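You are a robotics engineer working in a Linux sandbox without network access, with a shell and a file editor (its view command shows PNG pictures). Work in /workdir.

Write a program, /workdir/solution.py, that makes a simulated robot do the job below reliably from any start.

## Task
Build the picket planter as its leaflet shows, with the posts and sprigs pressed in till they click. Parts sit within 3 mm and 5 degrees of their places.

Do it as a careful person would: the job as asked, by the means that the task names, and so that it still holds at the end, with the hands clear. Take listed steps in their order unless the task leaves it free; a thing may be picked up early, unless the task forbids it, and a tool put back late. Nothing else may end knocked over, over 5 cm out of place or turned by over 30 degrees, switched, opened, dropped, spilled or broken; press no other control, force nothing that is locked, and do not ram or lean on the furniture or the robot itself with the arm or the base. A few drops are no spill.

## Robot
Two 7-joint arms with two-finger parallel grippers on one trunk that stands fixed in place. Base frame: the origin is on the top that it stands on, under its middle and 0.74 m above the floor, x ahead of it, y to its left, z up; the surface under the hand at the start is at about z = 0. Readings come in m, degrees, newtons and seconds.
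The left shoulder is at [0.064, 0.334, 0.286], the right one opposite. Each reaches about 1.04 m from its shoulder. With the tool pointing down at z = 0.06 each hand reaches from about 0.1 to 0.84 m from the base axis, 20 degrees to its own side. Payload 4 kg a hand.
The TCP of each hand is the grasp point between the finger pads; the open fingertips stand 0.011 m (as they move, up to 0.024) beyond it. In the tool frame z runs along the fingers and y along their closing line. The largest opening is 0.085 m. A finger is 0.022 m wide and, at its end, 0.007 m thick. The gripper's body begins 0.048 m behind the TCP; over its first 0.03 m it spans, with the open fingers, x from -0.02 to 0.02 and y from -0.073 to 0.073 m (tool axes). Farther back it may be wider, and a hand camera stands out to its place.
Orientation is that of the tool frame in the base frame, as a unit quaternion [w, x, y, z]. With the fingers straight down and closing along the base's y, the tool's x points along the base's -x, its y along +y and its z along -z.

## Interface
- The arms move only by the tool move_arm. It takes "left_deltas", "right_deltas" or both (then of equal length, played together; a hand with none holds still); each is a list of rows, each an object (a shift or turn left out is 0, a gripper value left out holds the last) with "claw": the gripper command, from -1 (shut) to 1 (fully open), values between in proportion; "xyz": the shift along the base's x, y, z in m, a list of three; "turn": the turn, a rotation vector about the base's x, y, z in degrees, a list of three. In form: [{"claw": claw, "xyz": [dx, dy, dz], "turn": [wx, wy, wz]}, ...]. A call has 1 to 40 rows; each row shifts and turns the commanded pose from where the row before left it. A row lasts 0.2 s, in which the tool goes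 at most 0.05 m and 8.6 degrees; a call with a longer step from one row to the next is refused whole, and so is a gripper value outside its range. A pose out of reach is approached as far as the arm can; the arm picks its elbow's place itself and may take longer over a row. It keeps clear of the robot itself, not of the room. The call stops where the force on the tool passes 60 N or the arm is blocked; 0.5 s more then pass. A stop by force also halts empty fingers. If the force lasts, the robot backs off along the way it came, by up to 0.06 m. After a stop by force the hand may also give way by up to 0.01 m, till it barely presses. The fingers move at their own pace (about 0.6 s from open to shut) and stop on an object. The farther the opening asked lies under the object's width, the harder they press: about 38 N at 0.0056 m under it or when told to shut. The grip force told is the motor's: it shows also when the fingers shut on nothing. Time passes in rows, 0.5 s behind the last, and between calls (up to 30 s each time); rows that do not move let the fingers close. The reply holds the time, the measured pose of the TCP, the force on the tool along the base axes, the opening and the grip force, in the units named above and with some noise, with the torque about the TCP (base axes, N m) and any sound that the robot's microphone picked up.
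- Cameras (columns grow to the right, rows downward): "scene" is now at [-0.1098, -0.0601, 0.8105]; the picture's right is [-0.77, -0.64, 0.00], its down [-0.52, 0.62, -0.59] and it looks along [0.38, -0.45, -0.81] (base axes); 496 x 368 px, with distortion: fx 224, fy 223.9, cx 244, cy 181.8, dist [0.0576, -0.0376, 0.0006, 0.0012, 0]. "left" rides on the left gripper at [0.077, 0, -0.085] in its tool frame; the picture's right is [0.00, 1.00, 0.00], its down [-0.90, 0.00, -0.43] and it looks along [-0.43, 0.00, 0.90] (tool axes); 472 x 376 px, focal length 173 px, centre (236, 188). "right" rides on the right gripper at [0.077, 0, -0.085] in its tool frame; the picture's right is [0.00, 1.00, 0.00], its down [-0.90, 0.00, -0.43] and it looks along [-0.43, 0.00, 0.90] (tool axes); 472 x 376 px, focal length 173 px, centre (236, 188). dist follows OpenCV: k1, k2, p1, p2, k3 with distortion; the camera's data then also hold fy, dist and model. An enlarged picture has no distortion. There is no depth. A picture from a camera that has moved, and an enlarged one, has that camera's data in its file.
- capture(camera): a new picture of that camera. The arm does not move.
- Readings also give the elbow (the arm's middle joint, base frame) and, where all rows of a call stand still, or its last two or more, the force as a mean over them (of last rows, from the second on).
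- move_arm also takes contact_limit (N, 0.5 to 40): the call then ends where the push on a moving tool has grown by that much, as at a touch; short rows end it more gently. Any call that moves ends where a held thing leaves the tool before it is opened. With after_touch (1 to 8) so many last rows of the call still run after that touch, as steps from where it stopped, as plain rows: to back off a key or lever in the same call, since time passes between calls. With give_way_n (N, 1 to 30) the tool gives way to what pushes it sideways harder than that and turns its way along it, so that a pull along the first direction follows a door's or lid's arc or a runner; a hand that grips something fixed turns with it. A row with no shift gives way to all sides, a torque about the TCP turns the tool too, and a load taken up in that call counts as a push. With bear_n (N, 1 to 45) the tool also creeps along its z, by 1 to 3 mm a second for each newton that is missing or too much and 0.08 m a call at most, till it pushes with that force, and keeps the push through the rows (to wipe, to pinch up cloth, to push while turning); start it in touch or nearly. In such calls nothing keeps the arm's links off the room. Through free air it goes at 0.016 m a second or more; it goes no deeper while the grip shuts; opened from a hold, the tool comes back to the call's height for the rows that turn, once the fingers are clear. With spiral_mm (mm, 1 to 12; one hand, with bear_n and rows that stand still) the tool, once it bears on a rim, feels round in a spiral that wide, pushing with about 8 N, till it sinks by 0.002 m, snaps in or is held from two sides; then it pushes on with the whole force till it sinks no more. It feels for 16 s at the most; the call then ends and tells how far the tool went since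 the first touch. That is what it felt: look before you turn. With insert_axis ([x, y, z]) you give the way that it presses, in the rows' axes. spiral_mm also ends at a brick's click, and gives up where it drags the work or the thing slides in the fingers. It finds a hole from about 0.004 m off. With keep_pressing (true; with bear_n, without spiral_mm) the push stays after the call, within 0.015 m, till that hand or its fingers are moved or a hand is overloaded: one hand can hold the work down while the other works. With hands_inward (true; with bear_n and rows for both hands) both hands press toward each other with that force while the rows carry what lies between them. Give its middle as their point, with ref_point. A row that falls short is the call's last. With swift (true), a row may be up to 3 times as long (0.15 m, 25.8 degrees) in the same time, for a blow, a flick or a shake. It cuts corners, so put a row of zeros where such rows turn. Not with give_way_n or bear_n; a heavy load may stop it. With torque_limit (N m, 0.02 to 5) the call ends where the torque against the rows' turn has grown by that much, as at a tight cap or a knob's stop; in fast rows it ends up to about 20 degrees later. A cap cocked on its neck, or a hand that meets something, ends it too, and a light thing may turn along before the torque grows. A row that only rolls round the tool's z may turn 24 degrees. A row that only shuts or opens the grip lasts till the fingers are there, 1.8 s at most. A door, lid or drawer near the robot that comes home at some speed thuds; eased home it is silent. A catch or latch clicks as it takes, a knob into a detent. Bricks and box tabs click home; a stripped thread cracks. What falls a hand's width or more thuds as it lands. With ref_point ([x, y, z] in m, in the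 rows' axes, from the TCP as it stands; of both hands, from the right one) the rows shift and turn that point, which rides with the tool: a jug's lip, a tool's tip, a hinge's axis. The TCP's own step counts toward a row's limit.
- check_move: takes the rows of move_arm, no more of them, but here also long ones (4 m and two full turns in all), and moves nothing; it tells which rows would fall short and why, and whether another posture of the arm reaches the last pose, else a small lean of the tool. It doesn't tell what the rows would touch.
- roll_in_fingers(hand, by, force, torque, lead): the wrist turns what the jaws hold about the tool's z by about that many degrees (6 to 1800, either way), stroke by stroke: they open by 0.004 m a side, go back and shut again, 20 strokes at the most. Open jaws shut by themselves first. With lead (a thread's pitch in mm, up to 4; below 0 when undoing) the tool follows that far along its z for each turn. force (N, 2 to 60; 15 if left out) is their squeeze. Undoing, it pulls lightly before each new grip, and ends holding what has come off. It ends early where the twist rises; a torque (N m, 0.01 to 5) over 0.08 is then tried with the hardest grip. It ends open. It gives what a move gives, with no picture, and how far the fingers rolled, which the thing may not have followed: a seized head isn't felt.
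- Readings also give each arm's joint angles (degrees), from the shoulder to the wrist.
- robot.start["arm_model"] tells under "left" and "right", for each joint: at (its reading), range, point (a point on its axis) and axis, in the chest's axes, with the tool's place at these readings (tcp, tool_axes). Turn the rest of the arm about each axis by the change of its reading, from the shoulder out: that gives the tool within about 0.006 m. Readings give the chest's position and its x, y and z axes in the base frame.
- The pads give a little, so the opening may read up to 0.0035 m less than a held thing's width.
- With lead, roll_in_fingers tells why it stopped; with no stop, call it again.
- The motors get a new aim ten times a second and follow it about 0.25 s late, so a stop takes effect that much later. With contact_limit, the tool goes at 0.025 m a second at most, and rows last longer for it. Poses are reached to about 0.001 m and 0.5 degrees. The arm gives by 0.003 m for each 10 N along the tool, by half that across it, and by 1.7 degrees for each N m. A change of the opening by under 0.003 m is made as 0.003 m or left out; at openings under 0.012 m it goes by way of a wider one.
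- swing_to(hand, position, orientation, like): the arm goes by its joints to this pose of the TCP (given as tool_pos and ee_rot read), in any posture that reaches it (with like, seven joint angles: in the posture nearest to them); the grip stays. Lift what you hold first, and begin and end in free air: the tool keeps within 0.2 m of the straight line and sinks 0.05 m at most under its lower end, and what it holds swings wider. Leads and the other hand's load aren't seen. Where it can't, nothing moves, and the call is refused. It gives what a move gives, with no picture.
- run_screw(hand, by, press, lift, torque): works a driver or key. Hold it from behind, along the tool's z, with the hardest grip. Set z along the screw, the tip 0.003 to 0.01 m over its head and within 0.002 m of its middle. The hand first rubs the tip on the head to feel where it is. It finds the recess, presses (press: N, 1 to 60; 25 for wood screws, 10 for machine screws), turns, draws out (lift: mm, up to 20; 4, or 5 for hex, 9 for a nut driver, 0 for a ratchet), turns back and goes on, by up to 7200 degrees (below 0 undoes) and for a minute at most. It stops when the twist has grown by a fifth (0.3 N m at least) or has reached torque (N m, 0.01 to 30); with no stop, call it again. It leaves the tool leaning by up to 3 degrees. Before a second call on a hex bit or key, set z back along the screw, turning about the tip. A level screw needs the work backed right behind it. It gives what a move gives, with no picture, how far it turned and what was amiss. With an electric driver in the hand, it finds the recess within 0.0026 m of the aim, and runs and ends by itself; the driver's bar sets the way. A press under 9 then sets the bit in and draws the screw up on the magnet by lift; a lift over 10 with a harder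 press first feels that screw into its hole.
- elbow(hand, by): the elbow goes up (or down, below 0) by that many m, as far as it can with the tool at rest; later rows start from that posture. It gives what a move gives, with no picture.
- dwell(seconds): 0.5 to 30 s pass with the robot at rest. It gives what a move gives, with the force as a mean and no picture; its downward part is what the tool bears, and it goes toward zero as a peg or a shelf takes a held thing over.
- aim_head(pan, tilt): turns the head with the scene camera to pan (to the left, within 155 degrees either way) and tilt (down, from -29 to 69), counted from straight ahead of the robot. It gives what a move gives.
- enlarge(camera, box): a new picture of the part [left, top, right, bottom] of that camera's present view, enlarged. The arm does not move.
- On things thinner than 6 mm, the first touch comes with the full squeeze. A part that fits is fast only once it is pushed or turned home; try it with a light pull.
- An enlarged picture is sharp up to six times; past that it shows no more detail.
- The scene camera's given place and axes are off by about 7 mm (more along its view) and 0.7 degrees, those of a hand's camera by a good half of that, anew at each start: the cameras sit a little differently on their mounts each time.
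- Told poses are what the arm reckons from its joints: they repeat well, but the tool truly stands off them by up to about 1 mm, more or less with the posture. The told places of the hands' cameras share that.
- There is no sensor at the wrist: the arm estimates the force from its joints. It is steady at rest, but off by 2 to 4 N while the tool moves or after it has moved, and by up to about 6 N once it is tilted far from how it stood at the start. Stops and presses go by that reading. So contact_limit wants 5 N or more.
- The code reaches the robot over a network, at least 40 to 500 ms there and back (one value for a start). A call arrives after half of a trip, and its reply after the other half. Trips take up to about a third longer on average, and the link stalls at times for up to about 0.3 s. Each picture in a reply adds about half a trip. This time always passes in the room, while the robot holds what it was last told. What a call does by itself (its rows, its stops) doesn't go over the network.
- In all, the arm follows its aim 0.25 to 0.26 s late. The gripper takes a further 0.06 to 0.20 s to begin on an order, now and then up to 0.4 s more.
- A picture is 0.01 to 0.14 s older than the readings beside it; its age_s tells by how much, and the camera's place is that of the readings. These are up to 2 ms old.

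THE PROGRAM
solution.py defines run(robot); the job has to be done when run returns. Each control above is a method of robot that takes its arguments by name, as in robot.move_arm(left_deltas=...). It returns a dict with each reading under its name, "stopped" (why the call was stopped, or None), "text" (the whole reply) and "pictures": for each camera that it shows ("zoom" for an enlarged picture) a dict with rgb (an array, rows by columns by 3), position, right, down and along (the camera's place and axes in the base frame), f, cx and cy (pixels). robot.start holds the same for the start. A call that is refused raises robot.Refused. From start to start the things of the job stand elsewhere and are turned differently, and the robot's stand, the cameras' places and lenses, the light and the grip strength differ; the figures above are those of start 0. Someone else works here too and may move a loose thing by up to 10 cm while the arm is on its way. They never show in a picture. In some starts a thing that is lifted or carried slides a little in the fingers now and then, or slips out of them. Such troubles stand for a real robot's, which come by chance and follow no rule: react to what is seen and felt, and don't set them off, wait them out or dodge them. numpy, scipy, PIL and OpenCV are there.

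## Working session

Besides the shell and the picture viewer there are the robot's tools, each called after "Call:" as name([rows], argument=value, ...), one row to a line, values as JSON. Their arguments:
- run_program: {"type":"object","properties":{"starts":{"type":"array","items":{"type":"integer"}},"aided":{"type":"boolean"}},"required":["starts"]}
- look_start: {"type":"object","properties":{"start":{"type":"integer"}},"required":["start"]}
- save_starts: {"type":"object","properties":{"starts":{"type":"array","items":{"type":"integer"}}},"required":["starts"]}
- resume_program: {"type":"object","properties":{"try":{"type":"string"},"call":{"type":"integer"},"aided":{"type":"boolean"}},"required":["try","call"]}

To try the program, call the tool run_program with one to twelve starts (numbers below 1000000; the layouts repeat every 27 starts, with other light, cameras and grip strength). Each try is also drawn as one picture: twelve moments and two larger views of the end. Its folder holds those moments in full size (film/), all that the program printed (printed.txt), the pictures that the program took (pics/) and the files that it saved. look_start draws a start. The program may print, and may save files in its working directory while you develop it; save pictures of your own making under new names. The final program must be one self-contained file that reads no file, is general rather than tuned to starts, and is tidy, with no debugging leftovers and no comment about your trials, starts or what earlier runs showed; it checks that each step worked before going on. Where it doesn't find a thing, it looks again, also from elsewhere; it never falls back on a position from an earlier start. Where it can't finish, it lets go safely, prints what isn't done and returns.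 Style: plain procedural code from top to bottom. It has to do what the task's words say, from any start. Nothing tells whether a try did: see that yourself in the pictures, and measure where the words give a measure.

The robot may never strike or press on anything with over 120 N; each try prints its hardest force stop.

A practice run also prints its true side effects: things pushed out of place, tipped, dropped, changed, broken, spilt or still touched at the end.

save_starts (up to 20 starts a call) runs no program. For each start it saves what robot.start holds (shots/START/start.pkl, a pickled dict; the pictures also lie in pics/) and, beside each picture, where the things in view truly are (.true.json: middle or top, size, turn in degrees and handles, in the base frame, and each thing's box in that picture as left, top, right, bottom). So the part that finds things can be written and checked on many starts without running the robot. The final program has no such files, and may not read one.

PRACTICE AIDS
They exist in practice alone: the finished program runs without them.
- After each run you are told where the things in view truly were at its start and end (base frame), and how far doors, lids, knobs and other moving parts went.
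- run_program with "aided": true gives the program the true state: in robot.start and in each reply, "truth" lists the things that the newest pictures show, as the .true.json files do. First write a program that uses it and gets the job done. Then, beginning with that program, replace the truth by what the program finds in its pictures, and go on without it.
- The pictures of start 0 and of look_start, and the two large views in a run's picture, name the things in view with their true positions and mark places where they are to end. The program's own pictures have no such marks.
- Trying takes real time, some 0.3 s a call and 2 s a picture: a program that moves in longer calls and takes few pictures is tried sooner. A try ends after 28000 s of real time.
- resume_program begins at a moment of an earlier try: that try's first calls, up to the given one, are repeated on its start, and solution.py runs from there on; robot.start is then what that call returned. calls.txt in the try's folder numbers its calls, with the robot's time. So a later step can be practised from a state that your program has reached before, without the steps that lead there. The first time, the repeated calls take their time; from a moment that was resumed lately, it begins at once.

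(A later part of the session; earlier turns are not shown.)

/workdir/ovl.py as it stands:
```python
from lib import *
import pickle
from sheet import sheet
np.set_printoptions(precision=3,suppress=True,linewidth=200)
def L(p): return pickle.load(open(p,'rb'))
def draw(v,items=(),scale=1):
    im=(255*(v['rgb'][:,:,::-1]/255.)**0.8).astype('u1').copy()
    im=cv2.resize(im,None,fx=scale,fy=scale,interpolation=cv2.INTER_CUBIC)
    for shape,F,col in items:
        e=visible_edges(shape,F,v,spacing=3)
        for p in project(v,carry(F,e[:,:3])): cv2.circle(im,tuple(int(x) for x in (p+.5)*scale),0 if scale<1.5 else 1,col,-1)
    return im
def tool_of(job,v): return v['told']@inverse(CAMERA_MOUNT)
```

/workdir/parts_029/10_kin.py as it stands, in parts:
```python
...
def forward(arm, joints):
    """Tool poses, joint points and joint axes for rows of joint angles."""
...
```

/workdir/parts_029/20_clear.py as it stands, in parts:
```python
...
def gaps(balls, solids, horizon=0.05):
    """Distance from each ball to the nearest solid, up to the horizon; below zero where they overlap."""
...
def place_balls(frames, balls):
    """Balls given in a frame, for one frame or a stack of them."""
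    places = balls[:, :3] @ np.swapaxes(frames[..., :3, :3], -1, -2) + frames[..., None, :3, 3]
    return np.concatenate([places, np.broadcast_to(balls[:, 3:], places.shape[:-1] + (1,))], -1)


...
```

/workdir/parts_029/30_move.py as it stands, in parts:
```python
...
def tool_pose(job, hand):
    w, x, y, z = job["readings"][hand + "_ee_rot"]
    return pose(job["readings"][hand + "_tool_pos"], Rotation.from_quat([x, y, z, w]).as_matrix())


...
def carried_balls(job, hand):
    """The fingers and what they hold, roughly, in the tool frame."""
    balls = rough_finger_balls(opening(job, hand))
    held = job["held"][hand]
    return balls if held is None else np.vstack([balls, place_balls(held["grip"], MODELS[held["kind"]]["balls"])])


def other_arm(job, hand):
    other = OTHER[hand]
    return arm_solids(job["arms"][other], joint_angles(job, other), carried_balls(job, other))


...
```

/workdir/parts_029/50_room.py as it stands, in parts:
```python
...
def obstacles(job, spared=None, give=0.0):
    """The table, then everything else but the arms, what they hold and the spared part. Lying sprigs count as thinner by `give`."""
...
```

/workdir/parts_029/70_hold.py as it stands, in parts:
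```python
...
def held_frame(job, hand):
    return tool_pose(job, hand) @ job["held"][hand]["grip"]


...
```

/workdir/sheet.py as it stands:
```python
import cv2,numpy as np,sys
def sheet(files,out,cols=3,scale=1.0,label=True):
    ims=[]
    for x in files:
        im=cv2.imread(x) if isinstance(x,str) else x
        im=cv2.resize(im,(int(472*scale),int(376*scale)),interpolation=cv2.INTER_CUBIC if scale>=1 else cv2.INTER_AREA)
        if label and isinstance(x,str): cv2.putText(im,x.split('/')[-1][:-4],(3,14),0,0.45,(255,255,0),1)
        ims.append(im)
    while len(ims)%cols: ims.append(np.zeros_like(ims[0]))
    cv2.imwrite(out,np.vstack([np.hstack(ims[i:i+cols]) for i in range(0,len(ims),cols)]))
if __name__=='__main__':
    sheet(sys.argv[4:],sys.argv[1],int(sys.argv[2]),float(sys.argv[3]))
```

```bash
cd /workdir && cat parts/60_plan.py
```

```text
# ---------------------------------------------------------------- planning grasps
# A grasp holds the tool's pose in the part's frame. Only "final" grasps can put a part into the planter.

def grasp_at(pinch, rot, width, depth, cost, zone, final=False, margin=0.012):
    """Fingers that close to `width` round the pinch point, their tips `depth` beyond it."""
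    tool = pose(np.subtract(pinch, (fingertip(width) - depth) * rot[:, 2]), rot)
    return {"tool": tool, "pinch": np.array(pinch), "width": width, "open": width + margin, "cost": cost, "zone": zone, "final": final}


def leaning(lean, sideways=0):
    """The tool's axes when it points at the part's foot, leaning about its closing line."""
    return turn(Y, lean) @ DOWN @ turn(X, sideways)


def lean_cost(lean):
    return (lean / 45) ** 2 + 0.4 * (lean > 0)


def sprig_grasps(kind):
    head, width, depth = SPRIG_LEAVES[kind] + HEAD, 0.031, 0.007
    if kind == "blossom":
        head, width, depth = head + 0.005, 0.029, 0.009
    grasps = []
    for lean, sideways in [(a, 0) for a in range(-120, 121, 12)] + [(a, b) for a in range(-36, 1, 12) for b in (-12, 12)]:
        rot, sine, final = leaning(lean, sideways), np.sin(np.radians(lean)), -48 <= lean <= 0
        cost = 0.7 * lean_cost(lean) + abs(sideways) / 30 if final else 0.2
        grasps.append(grasp_at(head * Z + 0.004 * sine * rot[:, 0], rot, width, depth + 0.003 * abs(sine), cost, "top", final, 0.014))
    for height in sorted({0.048, SPRIG_LEAVES[kind] - 0.021}):
        for lean in (75, 90, 105, 120, 135, 150):
            grasps += [grasp_at(height * Z, leaning(side * lean), 0.006, 0.008, abs(lean - 95) / 150, "low", margin=0.02) for side in (-1, 1)]
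    for lean in (-135, -120, -105, -90, -75, 75, 90, 105, 120, 135):
        grasps += [grasp_at(height * Z, leaning(lean), 0.006, 0.0055, 0.6 + (height < SPRIG_PEG) / 2, "low", margin=0.008)
                   for height in (0.009, 0.044, SPRIG_LEAVES[kind] - 0.014)]
    grasps += [grasp_at(head * Z, leaning(side * lean), width, 0.005, 0.6, "top", margin=0.008) for lean in range(45, 121, 15) for side in (-1, 1)]
    return grasps


def post_grasps():
    grasps = [grasp_at(0.085 * Z, leaning(lean), 0.018, 0.016, lean_cost(lean), "top", True, 0.01) for lean in range(-40, 31, 10)]
    for lean in (60, 75, 90, 105, 120):
        grasps += [grasp_at(height * Z, leaning(side * angle), 0.018, 0.007, abs(lean - 90) / 100, zone)
                   for side in (-1, 1) for height, zone, angle in ((0.082, "top", lean - 15), (0.03, "low", lean + 15))]
    return grasps


def panel_grasps():
    grasps = [grasp_at((x * np.sign(lean), 0, 0.061), leaning(lean), 0.008, 0.011, lean_cost(lean) + 8 * x, "top", True, 0.012)
              for lean in range(-40, 31, 10) for x in ((0, 0.02, 0.036) if abs(lean) > 15 else (0,))]
    grasps += [grasp_at((0, 0, 0.012), leaning(lean), 0.008, 0.01, 0.1, "low") for lean in (150, 180, 210)]
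    for lean in (-25, -12, 0, 12, 25):
        for roll in (0, 180):
            rot = turn(X, lean) @ np.column_stack([Z, X, Y]) @ turn(Z, roll)
            grasps += [grasp_at((0, 0, height), rot, 0.025, 0.0022 - abs(lean) / 9000, 0.1 + abs(lean) / 25, "flat", margin=0.007) for height in (0.036, 0.082)]
    return grasps


def clear_of_part(kind, grasp):
    """Whether the open hand stays off the part; the panel's solids don't show the gaps between its pickets."""
    return grasp["zone"] == "flat" or gaps(place_balls(grasp["tool"], hand_balls(grasp["open"])), MODELS[kind]["solids"]).min() > 0.001


GRASPS = {kind: [grasp for grasp in grasps if clear_of_part(kind, grasp)] for kind, grasps in
          {"post": post_grasps(), "panel": panel_grasps(), **{kind: sprig_grasps(kind) for kind in SPRIG_LEAVES}}.items()}


def backed(tool, distance):
    return shifted(tool, -distance * tool[:3, 2])


def turns_of(kind):
    return np.array([turned(Z, angle) for angle in MODELS[kind]["turns"]])


def parked_solids(job, hand):
    return arm_solids(job["arms"][hand], PARKED[hand], rough_finger_balls(FULL_OPENING))


def best_option(job, hand, tools, width, way_of, solids, costs=0.0):
    """Among the tool poses, the cheapest at which the fingers have room and the arm can go the way that belongs to it."""
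    arm = job["arms"][hand]
    span = np.linalg.norm(tools[:, :3, 3] - 0.3095 * tools[:, :3, 2] - arm["points"][1], axis=1)
    stations = np.stack([tools @ pose(-back * Z) for back in (0, 0.015, 0.04)], 1)
    raised = np.stack([pose(up * Z) @ tools for up in (0, 0.055, 0.11)], 1)
    room = gaps(place_balls(stations, hand_balls(width)), solids + columns(job), 0.01).min((1, 2))
    berth = gaps(place_balls(raised, hand_balls(width)), columns(job), 0.03).min((1, 2))
    costs = costs + 0.7 * (1 - room / 0.01) ** 2 + (1 - berth / 0.03) ** 2 + 0.2 * np.abs(span - 0.47) / 0.25 + variety(job, 1)
    best = None
    for k in [k for k in np.argsort(costs) if room[k] > 0.001 and berth[k] > -0.008 and 0.23 < span[k] < 0.74][:8]:
        if best is not None and costs[k] > best["cost"] - 0.15:
            break
        way = way_of(tools[k])
        joints, merit = rate_postures(arm, way, solids + parked_solids(job, OTHER[hand]))
        if len(joints) and (best is None or costs[k] + 0.8 * (1 - merit[0]) < best["cost"]):
            best = {"hand": hand, "tool": tools[k], "way": way, "cost": costs[k] + 0.8 * (1 - merit[0])}
    return best


def cheapest(options):
    return min(filter(None, options), key=lambda option: option["cost"], default=None)


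def is_upright(part):
    return part["frame"][2, 2] > 0.95


def lift_for(part):
    return 0.11 if part["kind"] in ("post", "panel") else 0.06 if is_upright(part) else 0.09


def pick_option(job, hand, part, grasp, solids):
    tools = part["frame"] @ turns_of(part["kind"]) @ grasp["tool"]
    costs = 2.5 * tools[:, 2, 1] ** 2
    for tried in job["failed"]:
        costs += 1.5 * np.exp(-(np.linalg.norm(tools[:, :3, 3] - tried[:3, 3], axis=1) / 0.02) ** 2)
    option = best_option(job, hand, tools, grasp["open"], lambda tool: [backed(tool, 0.07), tool, shifted(tool, lift_for(part) * Z)], solids, costs)
    return option and dict(option, grasp=grasp)


def hover_shift(job, place):
    """From a part's place to where it is held while the camera looks: up, and away from the other sprigs or from a near shoulder."""
    kind, frame = PLACES[place]
    if kind in SPRIG_LEAVES:
        return 0.1 * Z + 0.35 * job["base"][:3, :3] @ (frame[:3, 3] * [1, 1, 0])
    away = min(((carry(job["base"], frame[:3, 3]) - arm["points"][0]) * [1, 1, 0] for arm in job["arms"].values()), key=np.linalg.norm)
    return (0.06 if kind == "post" else 0.108) * Z + np.clip(0.15 - np.linalg.norm(away), 0, 0.04) * unit(away)


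def place_option(job, hand, place, grasp, solids, grip=None):
    kind, frame = PLACES[place]
    tools = job["base"] @ frame @ turns_of(kind) @ (grasp["tool"] if grip is None else inverse(grip))
    shifts = (hover_shift(job, place), hover_shift(job, place) * Z, -0.008 * Z)
    tools = tools[~crowds_other_arm(job, hand, pose(shifts[0]) @ tools, grasp["width"], 0.02)]
    blind = ~in_plain_sight(carry(job["base"] @ frame, 0.06 * Z), (tools @ CAMERA_MOUNT)[:, :3, 3] + 0.03 * Z, solids)
    option = best_option(job, hand, tools, grasp["open"] - 0.005, lambda tool: [*(shifted(tool, by) for by in shifts), backed(tool, 0.05)], solids, 0.4 * blind)
    return option and dict(option, grasp=grasp)


def press_option(job, place):
    """How the tips of shut fingers can press on the top of a part."""
    kind, frame = PLACES[place]
    pinch = MODELS[kind]["top"] * Z + 0.0035 * Y
    leans = np.array([0, -15, -30])
    tools = np.concatenate([job["base"] @ frame @ turned(Z, spin) @ [grasp_at(pinch, leaning(lean), 0, 0, 0, "top")["tool"] for lean in leans]
                            for spin in range(0, 360, 30)])
    solids = obstacles(dict(job, built=[other for other in job["built"] if other != place]))
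    options = [best_option(job, hand, tools, 0, lambda tool: [shifted(tool, 0.05 * Z), shifted(tool, -0.004 * Z)], solids, np.tile(lean_cost(leans), 12))
               for hand in HANDS]
    return cheapest(options)


def rest_option(job, hand):
    """How the held part can be laid, as flat as may be, on a free spot of the table."""
    held, rng, solids = job["held"][hand], job["rng"], obstacles(job)
    model, count = MODELS[held["kind"]], 2500
    others = solids[1:] + [keep_out(job)] + columns(job)
    for tilt in (88, 60, 30, 0):
        frames = np.tile(np.eye(4), (count, 1, 1))
        frames[:, :3, :3] = spin_matrices(Z, rng.uniform(0, 2 * np.pi, count)) @ turn(X, tilt)
        spots = rng.uniform((0.05, job["edge"] + 0.05, 0), (job["far"] - 0.08, job["border"], 0), (count, 3))
        frames[:, :3, 3] = spots - frames[:, :3, :3] @ model["middle"]
        frames[:, 2, 3] -= (carry(frames[0], model["balls"][:, :3])[:, 2] - model["balls"][:, 3]).min()
        room = gaps(place_balls(frames, model["balls"]), others).min(1)
        costs = 2 * (1 - room / 0.05) ** 2 + 1.5 * np.linalg.norm(spots - (0.35, job["edge"] + 0.4, 0), axis=1)
        best = [k for k in np.argsort(costs) if room[k] > 0.008][:60]
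        tools = (frames[best, None] @ turns_of(held["kind"]) @ inverse(held["grip"])).reshape(-1, 4, 4)
        costs = np.repeat(costs[best], len(model["turns"])) + 0.5 * (1 + tools[:, 2, 2]) + 2.5 * tools[:, 2, 1] ** 2
        option = best and best_option(job, hand, tools, held["grasp"]["open"], lambda tool: [shifted(tool, 0.09 * Z), tool, backed(tool, 0.07)], solids, costs)
        if option:
            return option
    return None


def hand_gaps(kind, tool, width, grasp):
    """For each turn of the part, the room between a hand that holds it and one that comes for the grasp."""
    holder = place_balls(tool, hand_balls(width + 0.012))
    comer = place_balls(np.stack([turns_of(kind) @ backed(grasp["tool"], back) for back in (0, 0.03)], 1), hand_balls(grasp["open"]))
    comer = comer.reshape(len(comer), -1, 4)
    return np.array([(cdist(balls[:, :3], holder[:, :3]) - balls[:, 3:] - holder[:, 3]).min() for balls in comer])


def can_pass(kind, held, grasp):
    return held["zone"] != grasp["zone"] and hand_gaps(kind, held["tool"], held["width"], grasp).max() > 0.006


def passes_between(kind, start, end):
    """The hands and grasps by which a part gets from one option's hold to another's; None if there is no such chain."""
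    if start["hand"] != end["hand"]:
        return [end] if can_pass(kind, start["grasp"], end["grasp"]) else None
    if start["grasp"] is end["grasp"]:
        return []
    for middle in sorted(GRASPS[kind], key=lambda grasp: grasp["cost"]):
        if can_pass(kind, start["grasp"], middle) and can_pass(kind, middle, end["grasp"]):
            return [{"hand": OTHER[start["hand"]], "grasp": middle}, end]
    return None


def pick_cost(grasp):
    return 0.2 if grasp["final"] else grasp["cost"]


def best_route(kind, starts, ends):
    """The cheapest way from one of the holds in `starts` to one in `ends`, as (cost, start, passes, end), or None."""
    routes = []
    for start, end in itertools.product(starts, ends):
        same_hand, same_grasp = start["hand"] == end["hand"], start["grasp"] is end["grasp"]
        extra = 0 if same_hand and same_grasp else (1.8 if same_hand else 1.1) + pick_cost(start["grasp"])
        routes.append((start["cost"] + end["cost"] + end["grasp"]["cost"] + extra, start, end))
    for cost, start, end in sorted(routes, key=lambda route: route[0])[:60]:
        passes = passes_between(kind, start, end)
        if passes is not None:
            return cost, start, passes, end
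    return None


def pick_options(job, part, give):
    solids = obstacles(job, part, give)
    grasps = [grasp for grasp in GRASPS[part["kind"]] if grasp["zone"] == "top" or not is_upright(part)]
    return [option for hand in HANDS for grasp in grasps if (option := pick_option(job, hand, part, grasp, solids))]


def place_options(job, place, spared=None):
    solids = obstacles(job, spared)
    grasps = [grasp for grasp in GRASPS[PLACES[place][0]] if grasp["final"]]
    return [option for hand in HANDS for grasp in grasps if (option := place_option(job, hand, place, grasp, solids))]


def plan_pass(job, giver, grasp):
    """A meeting in free air at which the other hand can take the held part with this grasp.

    Gives the posture of the giving arm, the part's frame and the pose of the taking tool."""
    taker, held, rng = OTHER[giver], job["held"][giver], job["rng"]
    room = hand_gaps(held["kind"], inverse(held["grip"]), held["grasp"]["width"], grasp)
    turns = turns_of(held["kind"])[room > min(0.02, room.max() - 0.002)]
    count = 6000
    frames = np.tile(np.eye(4), (count, 1, 1))
    frames[:, :3, :3] = Rotation.random(count, rng).as_matrix()
    middle = np.clip(job["edge"] + 0.35, -0.22, 0)
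    places = rng.uniform((0.3, middle - 0.08, 0.22), (0.45, middle + 0.08, 0.4), (count, 3))
    frames[:, :3, 3] = places - frames[:, :3, :3] @ MODELS[held["kind"]]["middle"]
    tools = {giver: frames @ inverse(held["grip"]), taker: frames @ turns[rng.integers(len(turns), size=count)] @ grasp["tool"]}
    wrists = {hand: tool[:, :3, 3] - 0.33 * tool[:, :3, 2] for hand, tool in tools.items()}
    costs = places[:, 2] + np.maximum(0, 0.4 - (wrists["left"] - wrists["right"])[:, 1]) * 3
    for hand, wrist in wrists.items():
        span = np.linalg.norm(wrist - job["arms"][hand]["points"][1], axis=1)
        costs += (np.maximum(0, np.abs(span - 0.46) - 0.1) + np.maximum(0, 0.33 - wrist[:, 2]) + np.maximum(0, job["edge"] + 0.12 - wrist[:, 1])) * 6
    costs += np.degrees(Rotation.from_matrix(tools[giver][:, :3, :3] @ tool_pose(job, giver)[:3, :3].T).magnitude()) / 900
    solids, meetings = obstacles(job), []
    for k in np.argsort(costs)[:80]:
        give, take = tools[giver][k], tools[taker][k]
        give_joints, give_merit = rate_postures(job["arms"][giver], [give, backed(give, 0.07)], solids + parked_solids(job, taker), carried_balls(job, giver))
        if len(give_joints):
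            best = np.argmin(np.abs(give_joints - joint_angles(job, giver)).sum(1) / 1500 - give_merit)
            giving = arm_solids(job["arms"][giver], give_joints[best], rough_finger_balls(held["grasp"]["open"]))
            take_joints, take_merit = rate_postures(job["arms"][taker], [backed(take, 0.07), take], solids + giving)
            if len(take_joints):
                meetings.append((costs[k] - give_merit[best] - take_merit[0], give_joints[best], frames[k], take))
        if len(meetings) == 8:
            break
    if not meetings:
        raise Trouble(f"the hands found no place to pass the {held['kind']}")
    return min(meetings, key=lambda meeting: meeting[0])[1:]


# ---------------------------------------------------------------- choosing what to pick up

def part_gap(part, solids, lift=0.0):
    return gaps(place_balls(shifted(part["frame"], lift * Z), MODELS[part["kind"]]["balls"]), solids, 0.1).min()


def part_solids(part):
    return placed_solids(part["frame"], MODELS[part["kind"]]["solids"])


def is_covered(job, part):
    """Whether another loose part lies on this one."""
    solids = [solid for other in job["loose"] if other is not part and not is_upright(other) for solid in part_solids(other)]
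    return min(part_gap(part, solids, lift) for lift in (0.015, 0.03, 0.045)) < min(part_gap(part, solids), 0) - 0.004


def in_the_way(job):
    """The loose parts that lie where others are to go."""
    solids = [solid for place, (kind, frame) in enumerate(PLACES) if place not in job["built"]
              for solid in part_solids({"kind": kind, "frame": job["base"] @ frame})]
    return [part for part in job["loose"] if part_gap(part, solids) < 0.004]


def neighbours(job, parts):
    solids = [solid for part in parts for solid in part_solids(part)]
    return [other for other in job["loose"] if not is_upright(other) and all(other is not part for part in parts) and part_gap(other, solids) < 0.025]


def best_pick(job, part, ends, gives):
    """The best way to pick a part up, with its way into the planter in mind if `ends` are given.

    Where there is no other way, the fingers may brush lying sprigs aside, by one of the `gives` (m)."""
    for level, give in enumerate(gives):
        starts = pick_options(job, part, give)
        route = best_route(part["kind"], starts, ends) if ends else None
        pick = dict(route[1], cost=route[0]) if route else cheapest([dict(start, cost=start["cost"] + pick_cost(start["grasp"]) + 3) for start in starts])
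        if pick:
            return dict(pick, part=part, frame=part["frame"], ends=ends, give=give, cost=pick["cost"] + level)
    return None


def choose_pick(job, place):
    """What to pick up next: a part that is in the way, one for this place, or one that hems those in."""
    kind = PLACES[place][0]
    blocking, wanted = in_the_way(job), [part for part in job["loose"] if part["kind"] == kind]
    ends = place_options(job, place)
    for gives in ((0, 0.004), (0.004, 0.03)):
        for parts in (blocking, neighbours(job, blocking), wanted, neighbours(job, wanted)):
            pick = cheapest(best_pick(job, part, ends if part["kind"] == kind else [], gives)
                            for part in parts if gives[0] or not is_covered(job, part))
            if pick:
                return pick
    raise Trouble(f"no {kind} can be reached" if wanted else f"no {kind} was found")
```

```bash
cd /workdir && grep -n "" runs/029_start45/printed.txt | sed -n '/SET #6/,$p' | cut -c1-230 | head -120; ls runs/029_start45/film runs/029_start45 | head -40
```

```text
218:SET #601 t=1533 real=2490 11 Rt-12/45
219:  grip #607 [ 1.6  0.3 -0.4] [-0.  -0.6  0.1] True share 0.66 op 0.0228 err [0.8 0.4 1.6] tilt 0/0
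220:  aim [ 245.8 -363.7    0. ] [89.8  0.   0. ] to go [ 16.6  -8.7 -99.1] [-0.2  0.2 -0. ]
221:  grip #611 [-24.7  14.5   3.3] [1.  9.6 6.2] True share 0.48 op 0.0228 err [-12.   -2.4   3.2] tilt 1/12
222:  aim [ 245.5 -364.3    0. ] [90.  0.  0.] to go [ -3.2  -0.8 -30. ] [  2.1 -11.3   0.5]
223:   creep [ 0.8  0.2 -0.5] [ 0.18 -0.5  -0.03]
224:   creep [-0.6 -0.5  0.1] [-0.28  0.07 -0.13]
225:   #614 move_arm t=1568 stopped=stopped in row 5 (right hand): touch 
226:  grip #618 [-17.1  19.1   2.7] [0.9 6.8 7.4] True share 0.50 op 0.0228 err [-22.8  -1.4   3.2] tilt 11/11
227:  aim [ 245.6 -364.     0. ] [89.9  0.   0. ] to go [ -2.1   0.3 -30.8] [ -0.6 -10.5   0.5]
228:   creep [-0.3 -0.1 -0.3] [0.13 0.08 0.09]
229:   creep [ 0.1 -0.3  0.5] [ 0.01 -0.14  0.07]
230:   #621 move_arm t=1581 stopped=stopped in row 5 (right hand): touch 
231:  grip #625 [0. 0. 0.] [0. 0. 0.] False share 0.46 op 0.0228 err [-14.7   0.    0.2] tilt 14/0
232:  aim [ 245.6 -364.     0. ] [89.8  0.   0. ] to go [ -0.   -0.  -29.7] [0.1 0.3 0. ]
233:   creep [-0.4  0.3  0.1] [-0.09 -0.26 -0.  ]
234:   creep [ 0.1 -0.4 -0.1] [0.01 0.43 0.13]
235:   #628 move_arm t=1595 stopped=stopped in row 5 (right hand): touch 
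236:  grip #632 [-12.9   5.5   0.2] [0.2 4.7 2.8] True share 0.44 op 0.0228 err [-21.8  -2.9   0.5] tilt 13/6
237:  aim [ 245.6 -364.2    0. ] [89.8  0.   0. ] to go [ -2.5   1.6 -29.9] [ 0.9 -5.8  0.1]
238:   creep [-0.  -0.3  0.4] [-0.22  1.19 -0.11]
239:   creep [ 0.1 -0.2  3.9] [-0.22  1.19 -0.11]
240:  grip #639 [-6.8  7.8  0.1] [0.2 2.8 3.2] True share 0.49 op 0.0228 err [-21.1  -1.2  -0.4] tilt 14/5
241:  aim [ 245.6 -364.2    0. ] [89.8  0.   0. ] to go [ -1.4   0.1 -30.3] [-0.6 -4.5  0.1]
242:   creep [0.4 0.  3.8] [ 0.74  4.4  -0.07]
243:Trouble: the right hand did not get through: out of reach.
244:RECOVER #641 t=1622 real=2698 left [0.1561, -0.1761, 0.2231] op 0.0228 gf 0 F [0.4, -1.4, -4.2] M [-0.4, -0.01, -0.06] right [0.1951, -0.335, 0.2215] op 0.0225 gf 32 F [-0.9, -1.3, -0.4] M [0.08, 0.09, 0.02]
245:   #655 swing_to REFUSED it found no way there; nothing moved [-67. -17.  27. 112.   1.  77.  48.] [-89.   9. 122. 114.   4.  91. -93.]
246:   #657 swing_to REFUSED it found no way there; nothing moved [-81.  -3.  73. 113.   2.  84. -22.] [-89.   9. 122. 114.   4.  91. -93.]
247:   #658 swing_to REFUSED it found no way there; nothing moved [-81.  -3.  73. 113.   2.  84. -22.] [-84.   3.  98. 114.   3.  87. -58.]
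248:STOCK #672 t=1679 real=2816 base [ 237.1 -402.1    0. ] [107.8   0.    0. ] rack [ 360.  -157.5    0. ] [3.8 0.  0. ] holder [ 266.4 -564.1    0. ] [2. 0. 0.] edge -0.734 missing []
249:      short [ 501.  -576.6   28.1] [-48.6  87.1 179.9]
250:      short [ 327.9 -629.9   24.8] [ 8.3 86.3 32.1]
251:      short [ 275.2 -572.9   36.2] [113.1  84.9 175.7]
252:SET #672 t=1679 real=2817 12 Rt-12/45
253:  grip #679 [-8.3  9.7 -0. ] [0.2 3.3 3.3] True share 0.62 op 0.0219 err [1.1 0.6 1.3] tilt 5/5
254:  aim [ 236.7 -400.8    0. ] [107.7   0.    0. ] to go [  12.7   14.5 -100. ] [ 3.6 -3.3  0.1]
255:  grip #683 [-1.3  0.7 -0.2] [0.  0.8 0.1] True share 0.51 op 0.0219 err [0.8 0.3 1. ] tilt 1/1
256:  aim [ 236.7 -400.8    0. ] [107.7   0.    0. ] to go [  0.3  -1.1 -29.6] [ 0.8 -0.1  0. ]
257:   creep [0.3 0.4 0.6] [ 0.18 -0.14  0.01]
258:   creep [-0.7 -0.9 -0.7] [-0.12  0.24 -0.12]
259:   #686 move_arm t=1743 stopped=stopped in row 16 (right hand): touch snap
260:PICK #689 t=1747 real=2938 short Rt-108/45 cost 3.0 give 0.000 [ 327.9 -629.9   24.8] [ 8.3 86.3 32.1]
261:  refit #693 short [ 324.8 -633.    21.1] [14.6 86.8 36.6] 0.71 err [ 0.5  0.3 -0.4] tilt 91/87
262:  refit #696 short [ 327.4 -630.5   28.3] [111.   87.4 135.1] 0.60 err [1.9 0.1 0.8] tilt 91/92
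263:  one view 0.74
264:PASS #701 t=1782 real=2974 Ll-90/26
265:  grip #707 [ 1.4 -0.9 -0. ] [-0.   0.1 -1. ] True share 0.62 op 0.0228 err [ 1.4  1.3 -0.1] tilt 83/83
266:PASS #712 t=1805 real=3008 Rt-12/45
267:  grip #719 [ 2.  -0.2 -0.5] [-0.  -1.   0.3] True share 0.63 op 0.0048 err [ 1.5 -0.5  1.3] tilt 39/38
268:SET #724 t=1831 real=3044 11 Rt-12/45
269:  grip #737 [ 0.9 -0.1  0.9] [-0.  -0.   0.7] True share 0.54 op 0.0231 err [1.2 0.9 2.1] tilt 1/1
270:  aim [ 236.8 -401.     0. ] [107.5   0.    0. ] to go [  16.8   -5.1 -100.6] [-0.1 -0.7 -0. ]
271:  grip #741 [-0.9  0.2  0.4] [0.  0.5 0.3] True share 0.45 op 0.0309 err [1.1 0.6 2. ] tilt 1/1
272:  aim [ 237.2 -400.7    0. ] [107.7   0.    0. ] to go [ -0.3  -0.4 -29.5] [ 0.4 -0.5  0. ]
273:   creep [0.5 0.1 0.6] [-0.13  0.05 -0.03]
274:   creep [-1.2  0.2 -0.5] [-0.13  0.05 -0.03]
275:   #744 move_arm t=1891 stopped=stopped in row 16 (right hand): touch snap
276:PICK #747 t=1895 real=3154 short Rt-108/45 cost 2.5 give 0.000 [ 501.  -576.6   28.1] [-48.6  87.1 179.9]
277:  refit #752 short [ 500.4 -574.7   30.3] [-48.6  87.3 179.3] 0.82 err [0.1 1.2 1.5] tilt 91/93
278:  refit #755 short [ 500.  -575.6   28.4] [-48.9  88.3 179.5] 0.70 err [0.2 0.7 1. ] tilt 91/92
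279:  one view 0.58
280:PASS #760 t=1932 real=3193 Ll-90/26
281:  grip #766 [ 2.2 -0.2 -2.3] [-0.  -0.8  0. ] True share 0.55 op 0.0231 err [0.8 1.2 1.7] tilt 112/113
282:PASS #771 t=1957 real=3227 Rt0/45
283:  grip #777 [-1.6  0.6  0.9] [0.  0.8 0.2] True share 0.74 op 0.0048 err [0.8 1.  0.7] tilt 62/62
284:SET #782 t=1982 real=3264 13 Rt0/45
285:  grip #789 [-1.3  2.3  1.3] [-0.  -0.4  0.5] True share 0.62 op 0.0228 err [ 1.3 -0.9  1.3] tilt 1/1
286:  aim [ 236.5 -401.8    0. ] [107.7   0.    0. ] to go [ -20.9    4.6 -101.8] [-0.  -0.7 -0. ]
287:  grip #793 [0. 0. 0.] [0. 0. 0.] False share 0.38 op 0.0228 err [ 1.6 -1.3  1.1] tilt 0/0
288:  aim [ 236.7 -401.8    0. ] [107.7   0.    0. ] to go [ -0.2   0.1 -29.6] [-0.  -0.1 -0. ]
289:   creep [ 0.   0.1 -0. ] [0.01 0.08 0.  ]
290:   creep [-0.2  0.2  0.1] [0.01 0.08 0.  ]
291:   #796 move_arm t=2029 stopped=stopped in row 18 (right hand): touch 
292:   #799 move_arm t=2033 stopped=- snap
293:PICK #802 t=2036 real=3362 short Rt-120/45 cost 2.6 give 0.000 [ 275.2 -572.9   36.2] [113.1  84.9 175.7]
294:  refit #807 short [ 273.7 -572.7   36.9] [113.5  84.3 176. ] 0.76 err [ 1.2 -0.9 -0. ] tilt 96/96
295:  refit #811 short [ 273.9 -572.7   37.4] [113.7  84.  176.4] 0.69 err [ 1.3 -0.9  0.1] tilt 96/96
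296:  one view 0.62
297:PASS #816 t=2068 real=3395 Ll-90/26
298:  grip #824 [-1.5  5.7 -1.8] [0.  0.9 1.7] True share 0.55 op 0.0279 err [-1.3  1.7  0.2] tilt 147/146
299:PASS #829 t=2099 real=3443 Rt-12/45
300:  grip #835 [-1.2 -0.7 -1.7] [0.  0.8 0.1] True share 0.75 op 0.0045 err [2.3 0.  1.3] tilt 61/61
301:SET #840 t=2124 real=3482 14 Rt-12/45
302:  grip #848 [2.1 0.4 1.3] [-0.  -0.7  0.1] True share 0.63 op 0.0228 err [ 0.8 -0.2  2.6] tilt 0/1
303:  aim [ 236.6 -401.5    0. ] [107.7   0.    0. ] to go [ -13.   -13.7 -101. ] [-0.5 -0.8  0. ]
304:  grip #852 [-0. -0.  0.] [ 0.  0. -0.] False share 0.39 op 0.0300 err [1.1 1.7 1.7] tilt 1/0
305:  aim [ 236.4 -401.3    0. ] [107.7   0.    0. ] to go [ -0.1   0.1 -29.2] [-0.1  0.2 -0. ]
306:   creep [ 0.1 -0.2  0.7] [-0.32  0.28  0.15]
307:   creep [ 0.1 -0.4 -0.4] [ 0.04 -0.09 -0.  ]
308:   #855 move_arm t=2179 stopped=stopped in row 17 (right hand): touch snap
309:The planter is built.
310:TIMES robot {'swing_to': 1648, 'enlarge': 127, 'move_arm': 1039} own {'make_view': 6, 'find_way': 17, 'rate_postures': 94, 'outlooks': 20, 'close_up': 133, 'climb': 13, 'find_edges': 6, 'fit_shape': 548, 'fit_part': 139, 'firs
311:TRUE base err [ 0.4  0.7 -0. ] tilt 0/0 ['err [ 0.9  0.  -0. ] tilt 0/0', 'err [ 0.   0.2 -0. ] tilt 0/0', 'err [-0.1  0.4 -0. ] tilt 0/0', 'err [ 0.7  0.2 -0. ] tilt 0/0', 'err [ 0.8  0.8 -0.5] tilt 0/0', 'err [ 1.3  0.1 -0.5
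312:END built 15 calls 866 t 2201
runs/029_start45:
calls.txt
film
film.png
job_104.pkl
job_120.pkl
job_131.pkl
job_147.pkl
job_159.pkl
job_177.pkl
job_189.pkl
job_207.pkl
job_219.pkl
job_237.pkl
job_248.pkl
job_266.pkl
job_279.pkl
job_289.pkl
job_309.pkl
job_31.pkl
job_322.pkl
job_334.pkl
job_355.pkl
job_369.pkl
job_385.pkl
job_397.pkl
job_42.pkl
job_424.pkl
job_440.pkl
job_462.pkl
job_469.pkl
job_484.pkl
job_491.pkl
job_508.pkl
job_522.pkl
job_532.pkl
job_546.pkl
job_561.pkl
job_573.pkl
job_591.pkl
```

```bash
cd /workdir && sed -n '636,660p' runs/029_start45/calls.txt | cut -c1-260; ls runs/029_start45/film; python3 - <<'E'
from ovl import *
import glob
for n in range(636,673):
    try: v=L('runs/029_start45/v%d.pkl'%n)
    except: continue
    print(n,v['camera'],[(t['centre'],t.get('yaw',t.get('turn'))) for t in v['truth'] if 'base' in t['name']])
E
```

```text
636 1632.2 s swing_to
637 1634.1 s swing_to
638 1636.8 s swing_to
639 1637.0 s enlarge
640 1639.4 s swing_to
641 1639.6 s enlarge
642 1642.4 s swing_to
643 1642.7 s enlarge
644 1645.6 s swing_to
645 1645.8 s enlarge
646 1651.5 s swing_to
647 1653.5 s swing_to
648 1655.2 s swing_to
649 1656.8 s swing_to
650 1658.4 s swing_to
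651 1660.1 s swing_to
652 1661.7 s swing_to
653 1663.3 s swing_to
654 1663.6 s enlarge
655 1665.5 s swing_to
656 1666.8 s swing_to
657 1673.2 s swing_to
658 1675.6 s swing_to
659 1679.4 s swing_to
660 1679.6 s enlarge
00_0s.png
01_56s.png
02_136s.png
03_195s.png
04_313s.png
05_497s.png
06_778s.png
07_1017s.png
08_1273s.png
09_1491s.png
10_1835s.png
11_2201s.png
638 right [([0.245, -0.364, 0.026], -90.0)]
639 left [([0.245, -0.364, 0.026], -90.0)]
648 right [([0.236, -0.402, 0.026], -72.0)]
650 right [([0.236, -0.402, 0.026], -72.0)]
652 right [([0.236, -0.402, 0.026], -72.0)]
654 right [([0.236, -0.402, 0.026], -72.0)]
666 right [([0.236, -0.402, 0.026], -72.0)]
672 right [([0.236, -0.402, 0.026], -72.0)]
```

```bash
cd /workdir && sed -n '618,642p' runs/029_start45/calls.txt | cut -c1-260; python3 - <<'E'
from ovl import *
S=L('runs/029_start45/swings.pkl')
job=L('runs/029_start45/job_641.pkl')
for e in S:
    if 641<e['n']<650:
        T0=forward(job['arms'][e['hand']],e['start'][None])[0][0];T1=forward(job['arms'][e['hand']],e['end'][None])[0][0]
        print(e['n'],e['hand'],T0[:3,3],T1[:3,3],e['start'].round(0),e['end'].round(0),e['dt'])
print(job['held']['right']['grip'], held_frame(job,'right'))
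tool=tool_pose(job,'right')
print(gaps(place_balls(tool, carried_balls(job,'right')), obstacles(job)+other_arm(job,'right')).min())
ims=[]
for n in (610,611,638,639):
    v=L('runs/029_start45/v%d.pkl'%n); ims.append(draw(v))
cv2.imwrite('tmp/a.png',np.vstack([np.hstack(ims[:2]),np.hstack(ims[2:])]))
E
```

```text
618 1593.3 s move_arm
619 1595.0 s move_arm
620 1596.2 s move_arm
621 1597.1 s move_arm
622 1597.3 s enlarge
623 1597.7 s enlarge
624 1605.5 s move_arm
625 1606.5 s move_arm
626 1610.8 s move_arm
627 1611.7 s move_arm
628 1613.1 s move_arm
629 1613.3 s enlarge
630 1613.7 s enlarge
631 1620.7 s move_arm
632 1621.7 s move_arm
633 1626.7 s swing_to
634 1629.3 s swing_to
635 1630.4 s swing_to
636 1632.2 s swing_to
637 1634.1 s swing_to
638 1636.8 s swing_to
639 1637.0 s enlarge
640 1639.4 s swing_to
641 1639.6 s enlarge
642 1642.4 s swing_to
642 left [ 0.156 -0.176  0.223] [0.476 0.117 0.521] [ 41.  24. -38. 136.   2. -31. -42.] [ 16. -10. -11.  95.   1.  47. -42.] 5.0
643 left [0.476 0.117 0.521] [0.353 0.309 0.653] [ 16. -10. -11.  95.   1.  47. -42.] [  2. -26.  -1.  78.  -0.  80. -41.] 2.599999999999909
644 left [0.353 0.309 0.653] [0.322 0.33  0.664] [  2. -26.  -1.  78.  -0.  80. -41.] [ -1. -28.   0.  75.  -1.  85. -41.] 1.1000000000001364
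645 right [ 0.195 -0.335  0.221] [ 0.224 -0.422  0.29 ] [-24. -34.  -3. 145. -10.  56.  28.] [-31. -31.   0. 132.  -1.  60.  16.] 1.7999999999999545
646 right [ 0.224 -0.422  0.29 ] [ 0.218 -0.534  0.383] [-31. -31.   0. 132.  -1.  60.  16.] [-41. -30.   2. 119.   8.  62.  -3.] 1.8999999999998636
647 right [ 0.218 -0.534  0.383] [ 0.351 -0.276  0.334] [-41. -30.   2. 119.   8.  62.  -3.] [ -1. -14.   0. 117. -12.  62.   4.] 2.7000000000000455
649 right [ 0.351 -0.276  0.334] [ 0.426 -0.533  0.35 ] [ -1. -14.   0. 117. -12.  62.   4.] [-24.   8.   3.  90.   3.  73. -19.] 2.6000000000001364
[[ 0.764 -0.563  0.316 -0.045]
 [-0.589 -0.808 -0.016  0.005]
 [ 0.264 -0.174 -0.949  0.154]
 [ 0.     0.     0.     1.   ]] [[ 0.795 -0.602  0.077  0.188]
 [ 0.605  0.796 -0.013 -0.335]
 [-0.053  0.057  0.997  0.061]
 [ 0.     0.     0.     1.   ]]
0.005433153153085973
```

View /workdir/tmp/a.png

```text
The path /workdir/tmp/a.png does not exist. Please provide a valid path.
```

```bash
cd /workdir && mkdir -p tmp && python3 - <<'E'
from ovl import *
ims=[]
for n in (606,607,610,611):
    v=L('runs/029_start45/v%d.pkl'%n); ims.append(cv2.resize(draw(v),(472,376)))
cv2.imwrite('tmp/a.png',np.vstack([np.hstack(ims[:2]),np.hstack(ims[2:])]))
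E
```

```text
(no output)
```

View /workdir/tmp/a.png

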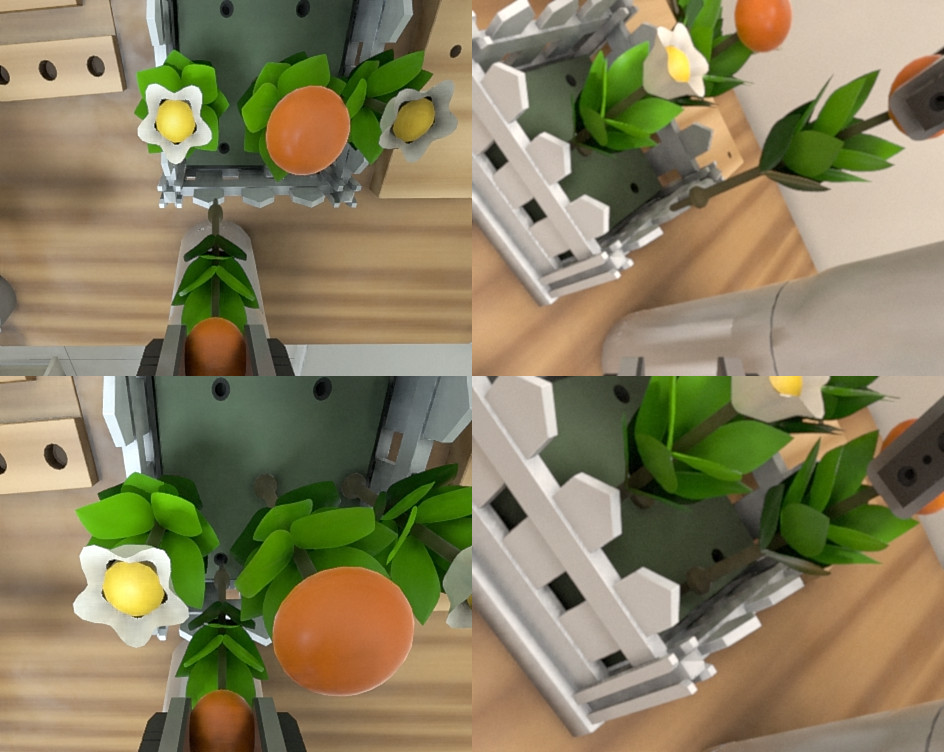

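```bash
cd /workdir && cat > t_low.py <<'E'
import glob,re,sys,numpy as np
rows=[]
for p in sorted(sum([glob.glob(g+'/printed.txt') for g in sys.argv[1:]],[])):
    k=None
    for l in open(p):
        if l.startswith('SET'): k=0; place=int(l.split()[4])
        elif l[:4] in('PICK','PASS','RECO','LAY '): k=None
        elif l.startswith('  grip') and k is not None:
            m=re.match(r'  grip #(\d+) \[(.*?)\] \[(.*?)\] (\w+) share ([\d.]+) op ([\d.]+) err \[(.*?)\] tilt (\S+)',l)
            if not m: continue
            d=np.array(m[2].split(),float); r=np.array(m[3].split(),float); e=np.array(m[7].split(),float)
            rows.append((p.split('/')[1],int(m[1]),place,k,np.linalg.norm(d),np.linalg.norm(r[1:]),m[4],float(m[5]),np.linalg.norm(e[:2]),m[8])); k+=1
low=[r for r in rows if r[3]>0]
print(len(rows),len(low))
for r in low:
    if r[4]>4 or r[8]>3.2: print('%s #%d place %d k=%d d=%.1f rot=%.1f %s %.2f err %.1f %s'%r)
for lo,hi in((0,4),(4,8),(8,9),(9,11),(11,15)):
    s=np.array([r[7] for r in low if lo<=r[2]<hi]); s0=np.array([r[7] for r in rows if r[3]==0 and lo<=r[2]<hi]); print(lo,len(s),np.percentile(s,[0,10,50,90]),'high',np.percentile(s0,[0,10,50,90]))
print('high:')
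for r in rows:
    if r[3]==0 and (r[4]>9 or r[8]>3.2): print('%s #%d place %d k=%d d=%.1f rot=%.1f %s %.2f err %.1f %s'%r)
E
python3 t_low.py 'runs/026*' 'runs/028*' 'runs/029*'
```

```text
370 187
029_start32 #358 place 9 k=1 d=6.1 rot=1.8 True 0.66 err 1.1 2/2
029_start32 #535 place 12 k=1 d=1.7 rot=0.5 True 0.51 err 3.6 2/0
029_start32 #675 place 14 k=1 d=5.8 rot=1.4 True 0.46 err 0.8 1/1
029_start35 #562 place 13 k=1 d=6.2 rot=2.1 True 0.44 err 3.1 0/2
029_start36 #670 place 14 k=1 d=4.1 rot=1.5 True 0.56 err 0.6 1/1
029_start37 #583 place 13 k=1 d=3.9 rot=1.3 True 0.46 err 4.8 0/1
029_start37 #590 place 13 k=2 d=6.0 rot=2.3 True 0.49 err 2.4 1/2
029_start42 #469 place 11 k=1 d=2.2 rot=0.7 True 0.52 err 3.4 1/1
029_start44 #457 place 10 k=1 d=5.7 rot=2.6 True 0.62 err 0.4 2/3
029_start45 #611 place 11 k=1 d=28.8 rot=11.4 True 0.48 err 12.2 1/12
029_start45 #618 place 11 k=2 d=25.8 rot=10.0 True 0.50 err 22.8 11/11
029_start45 #625 place 11 k=3 d=0.0 rot=0.0 False 0.46 err 14.7 14/0
029_start45 #632 place 11 k=4 d=14.0 rot=5.5 True 0.44 err 22.0 13/6
029_start45 #639 place 11 k=5 d=10.3 rot=4.3 True 0.49 err 21.1 14/5
029_start47 #191 place 3 k=1 d=0.8 rot=0.0 True 0.75 err 3.2 0/0
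029_start47 #600 place 13 k=1 d=6.0 rot=2.1 True 0.60 err 1.7 2/2
0 48 [0.69 0.72 0.76 0.82] high [0.71  0.747 0.785 0.813]
4 49 [0.52 0.55 0.6  0.64] high [0.49  0.567 0.6   0.63 ]
8 12 [0.51  0.543 0.61  0.68 ] high [0.63  0.648 0.73  0.788]
9 24 [0.46  0.493 0.575 0.654] high [0.31  0.445 0.56  0.62 ]
11 54 [0.36  0.39  0.47  0.567] high [0.41  0.508 0.59  0.64 ]
high:
029_start32 #354 place 9 k=0 d=7.0 rot=2.2 True 0.52 err 4.2 1/2
029_start32 #671 place 14 k=0 d=4.5 rot=1.7 True 0.56 err 3.4 2/2
029_start37 #579 place 13 k=0 d=1.1 rot=1.3 True 0.57 err 3.5 2/1
029_start41 #337 place 8 k=0 d=17.0 rot=4.9 True 0.73 err 2.2 5/5
029_start44 #453 place 10 k=0 d=10.1 rot=3.1 True 0.55 err 2.8 5/3
029_start45 #397 place 10 k=0 d=0.0 rot=0.0 False 0.31 err 55.8 73/0
029_start45 #440 place 10 k=0 d=39.0 rot=11.8 True 0.39 err 37.8 73/12
029_start45 #679 place 12 k=0 d=12.8 rot=4.7 True 0.62 err 1.3 5/5
029_start47 #187 place 3 k=0 d=3.3 rot=0.7 True 0.74 err 3.5 1/1
029_start47 #596 place 13 k=0 d=6.8 rot=2.1 True 0.66 err 4.7 0/2
```

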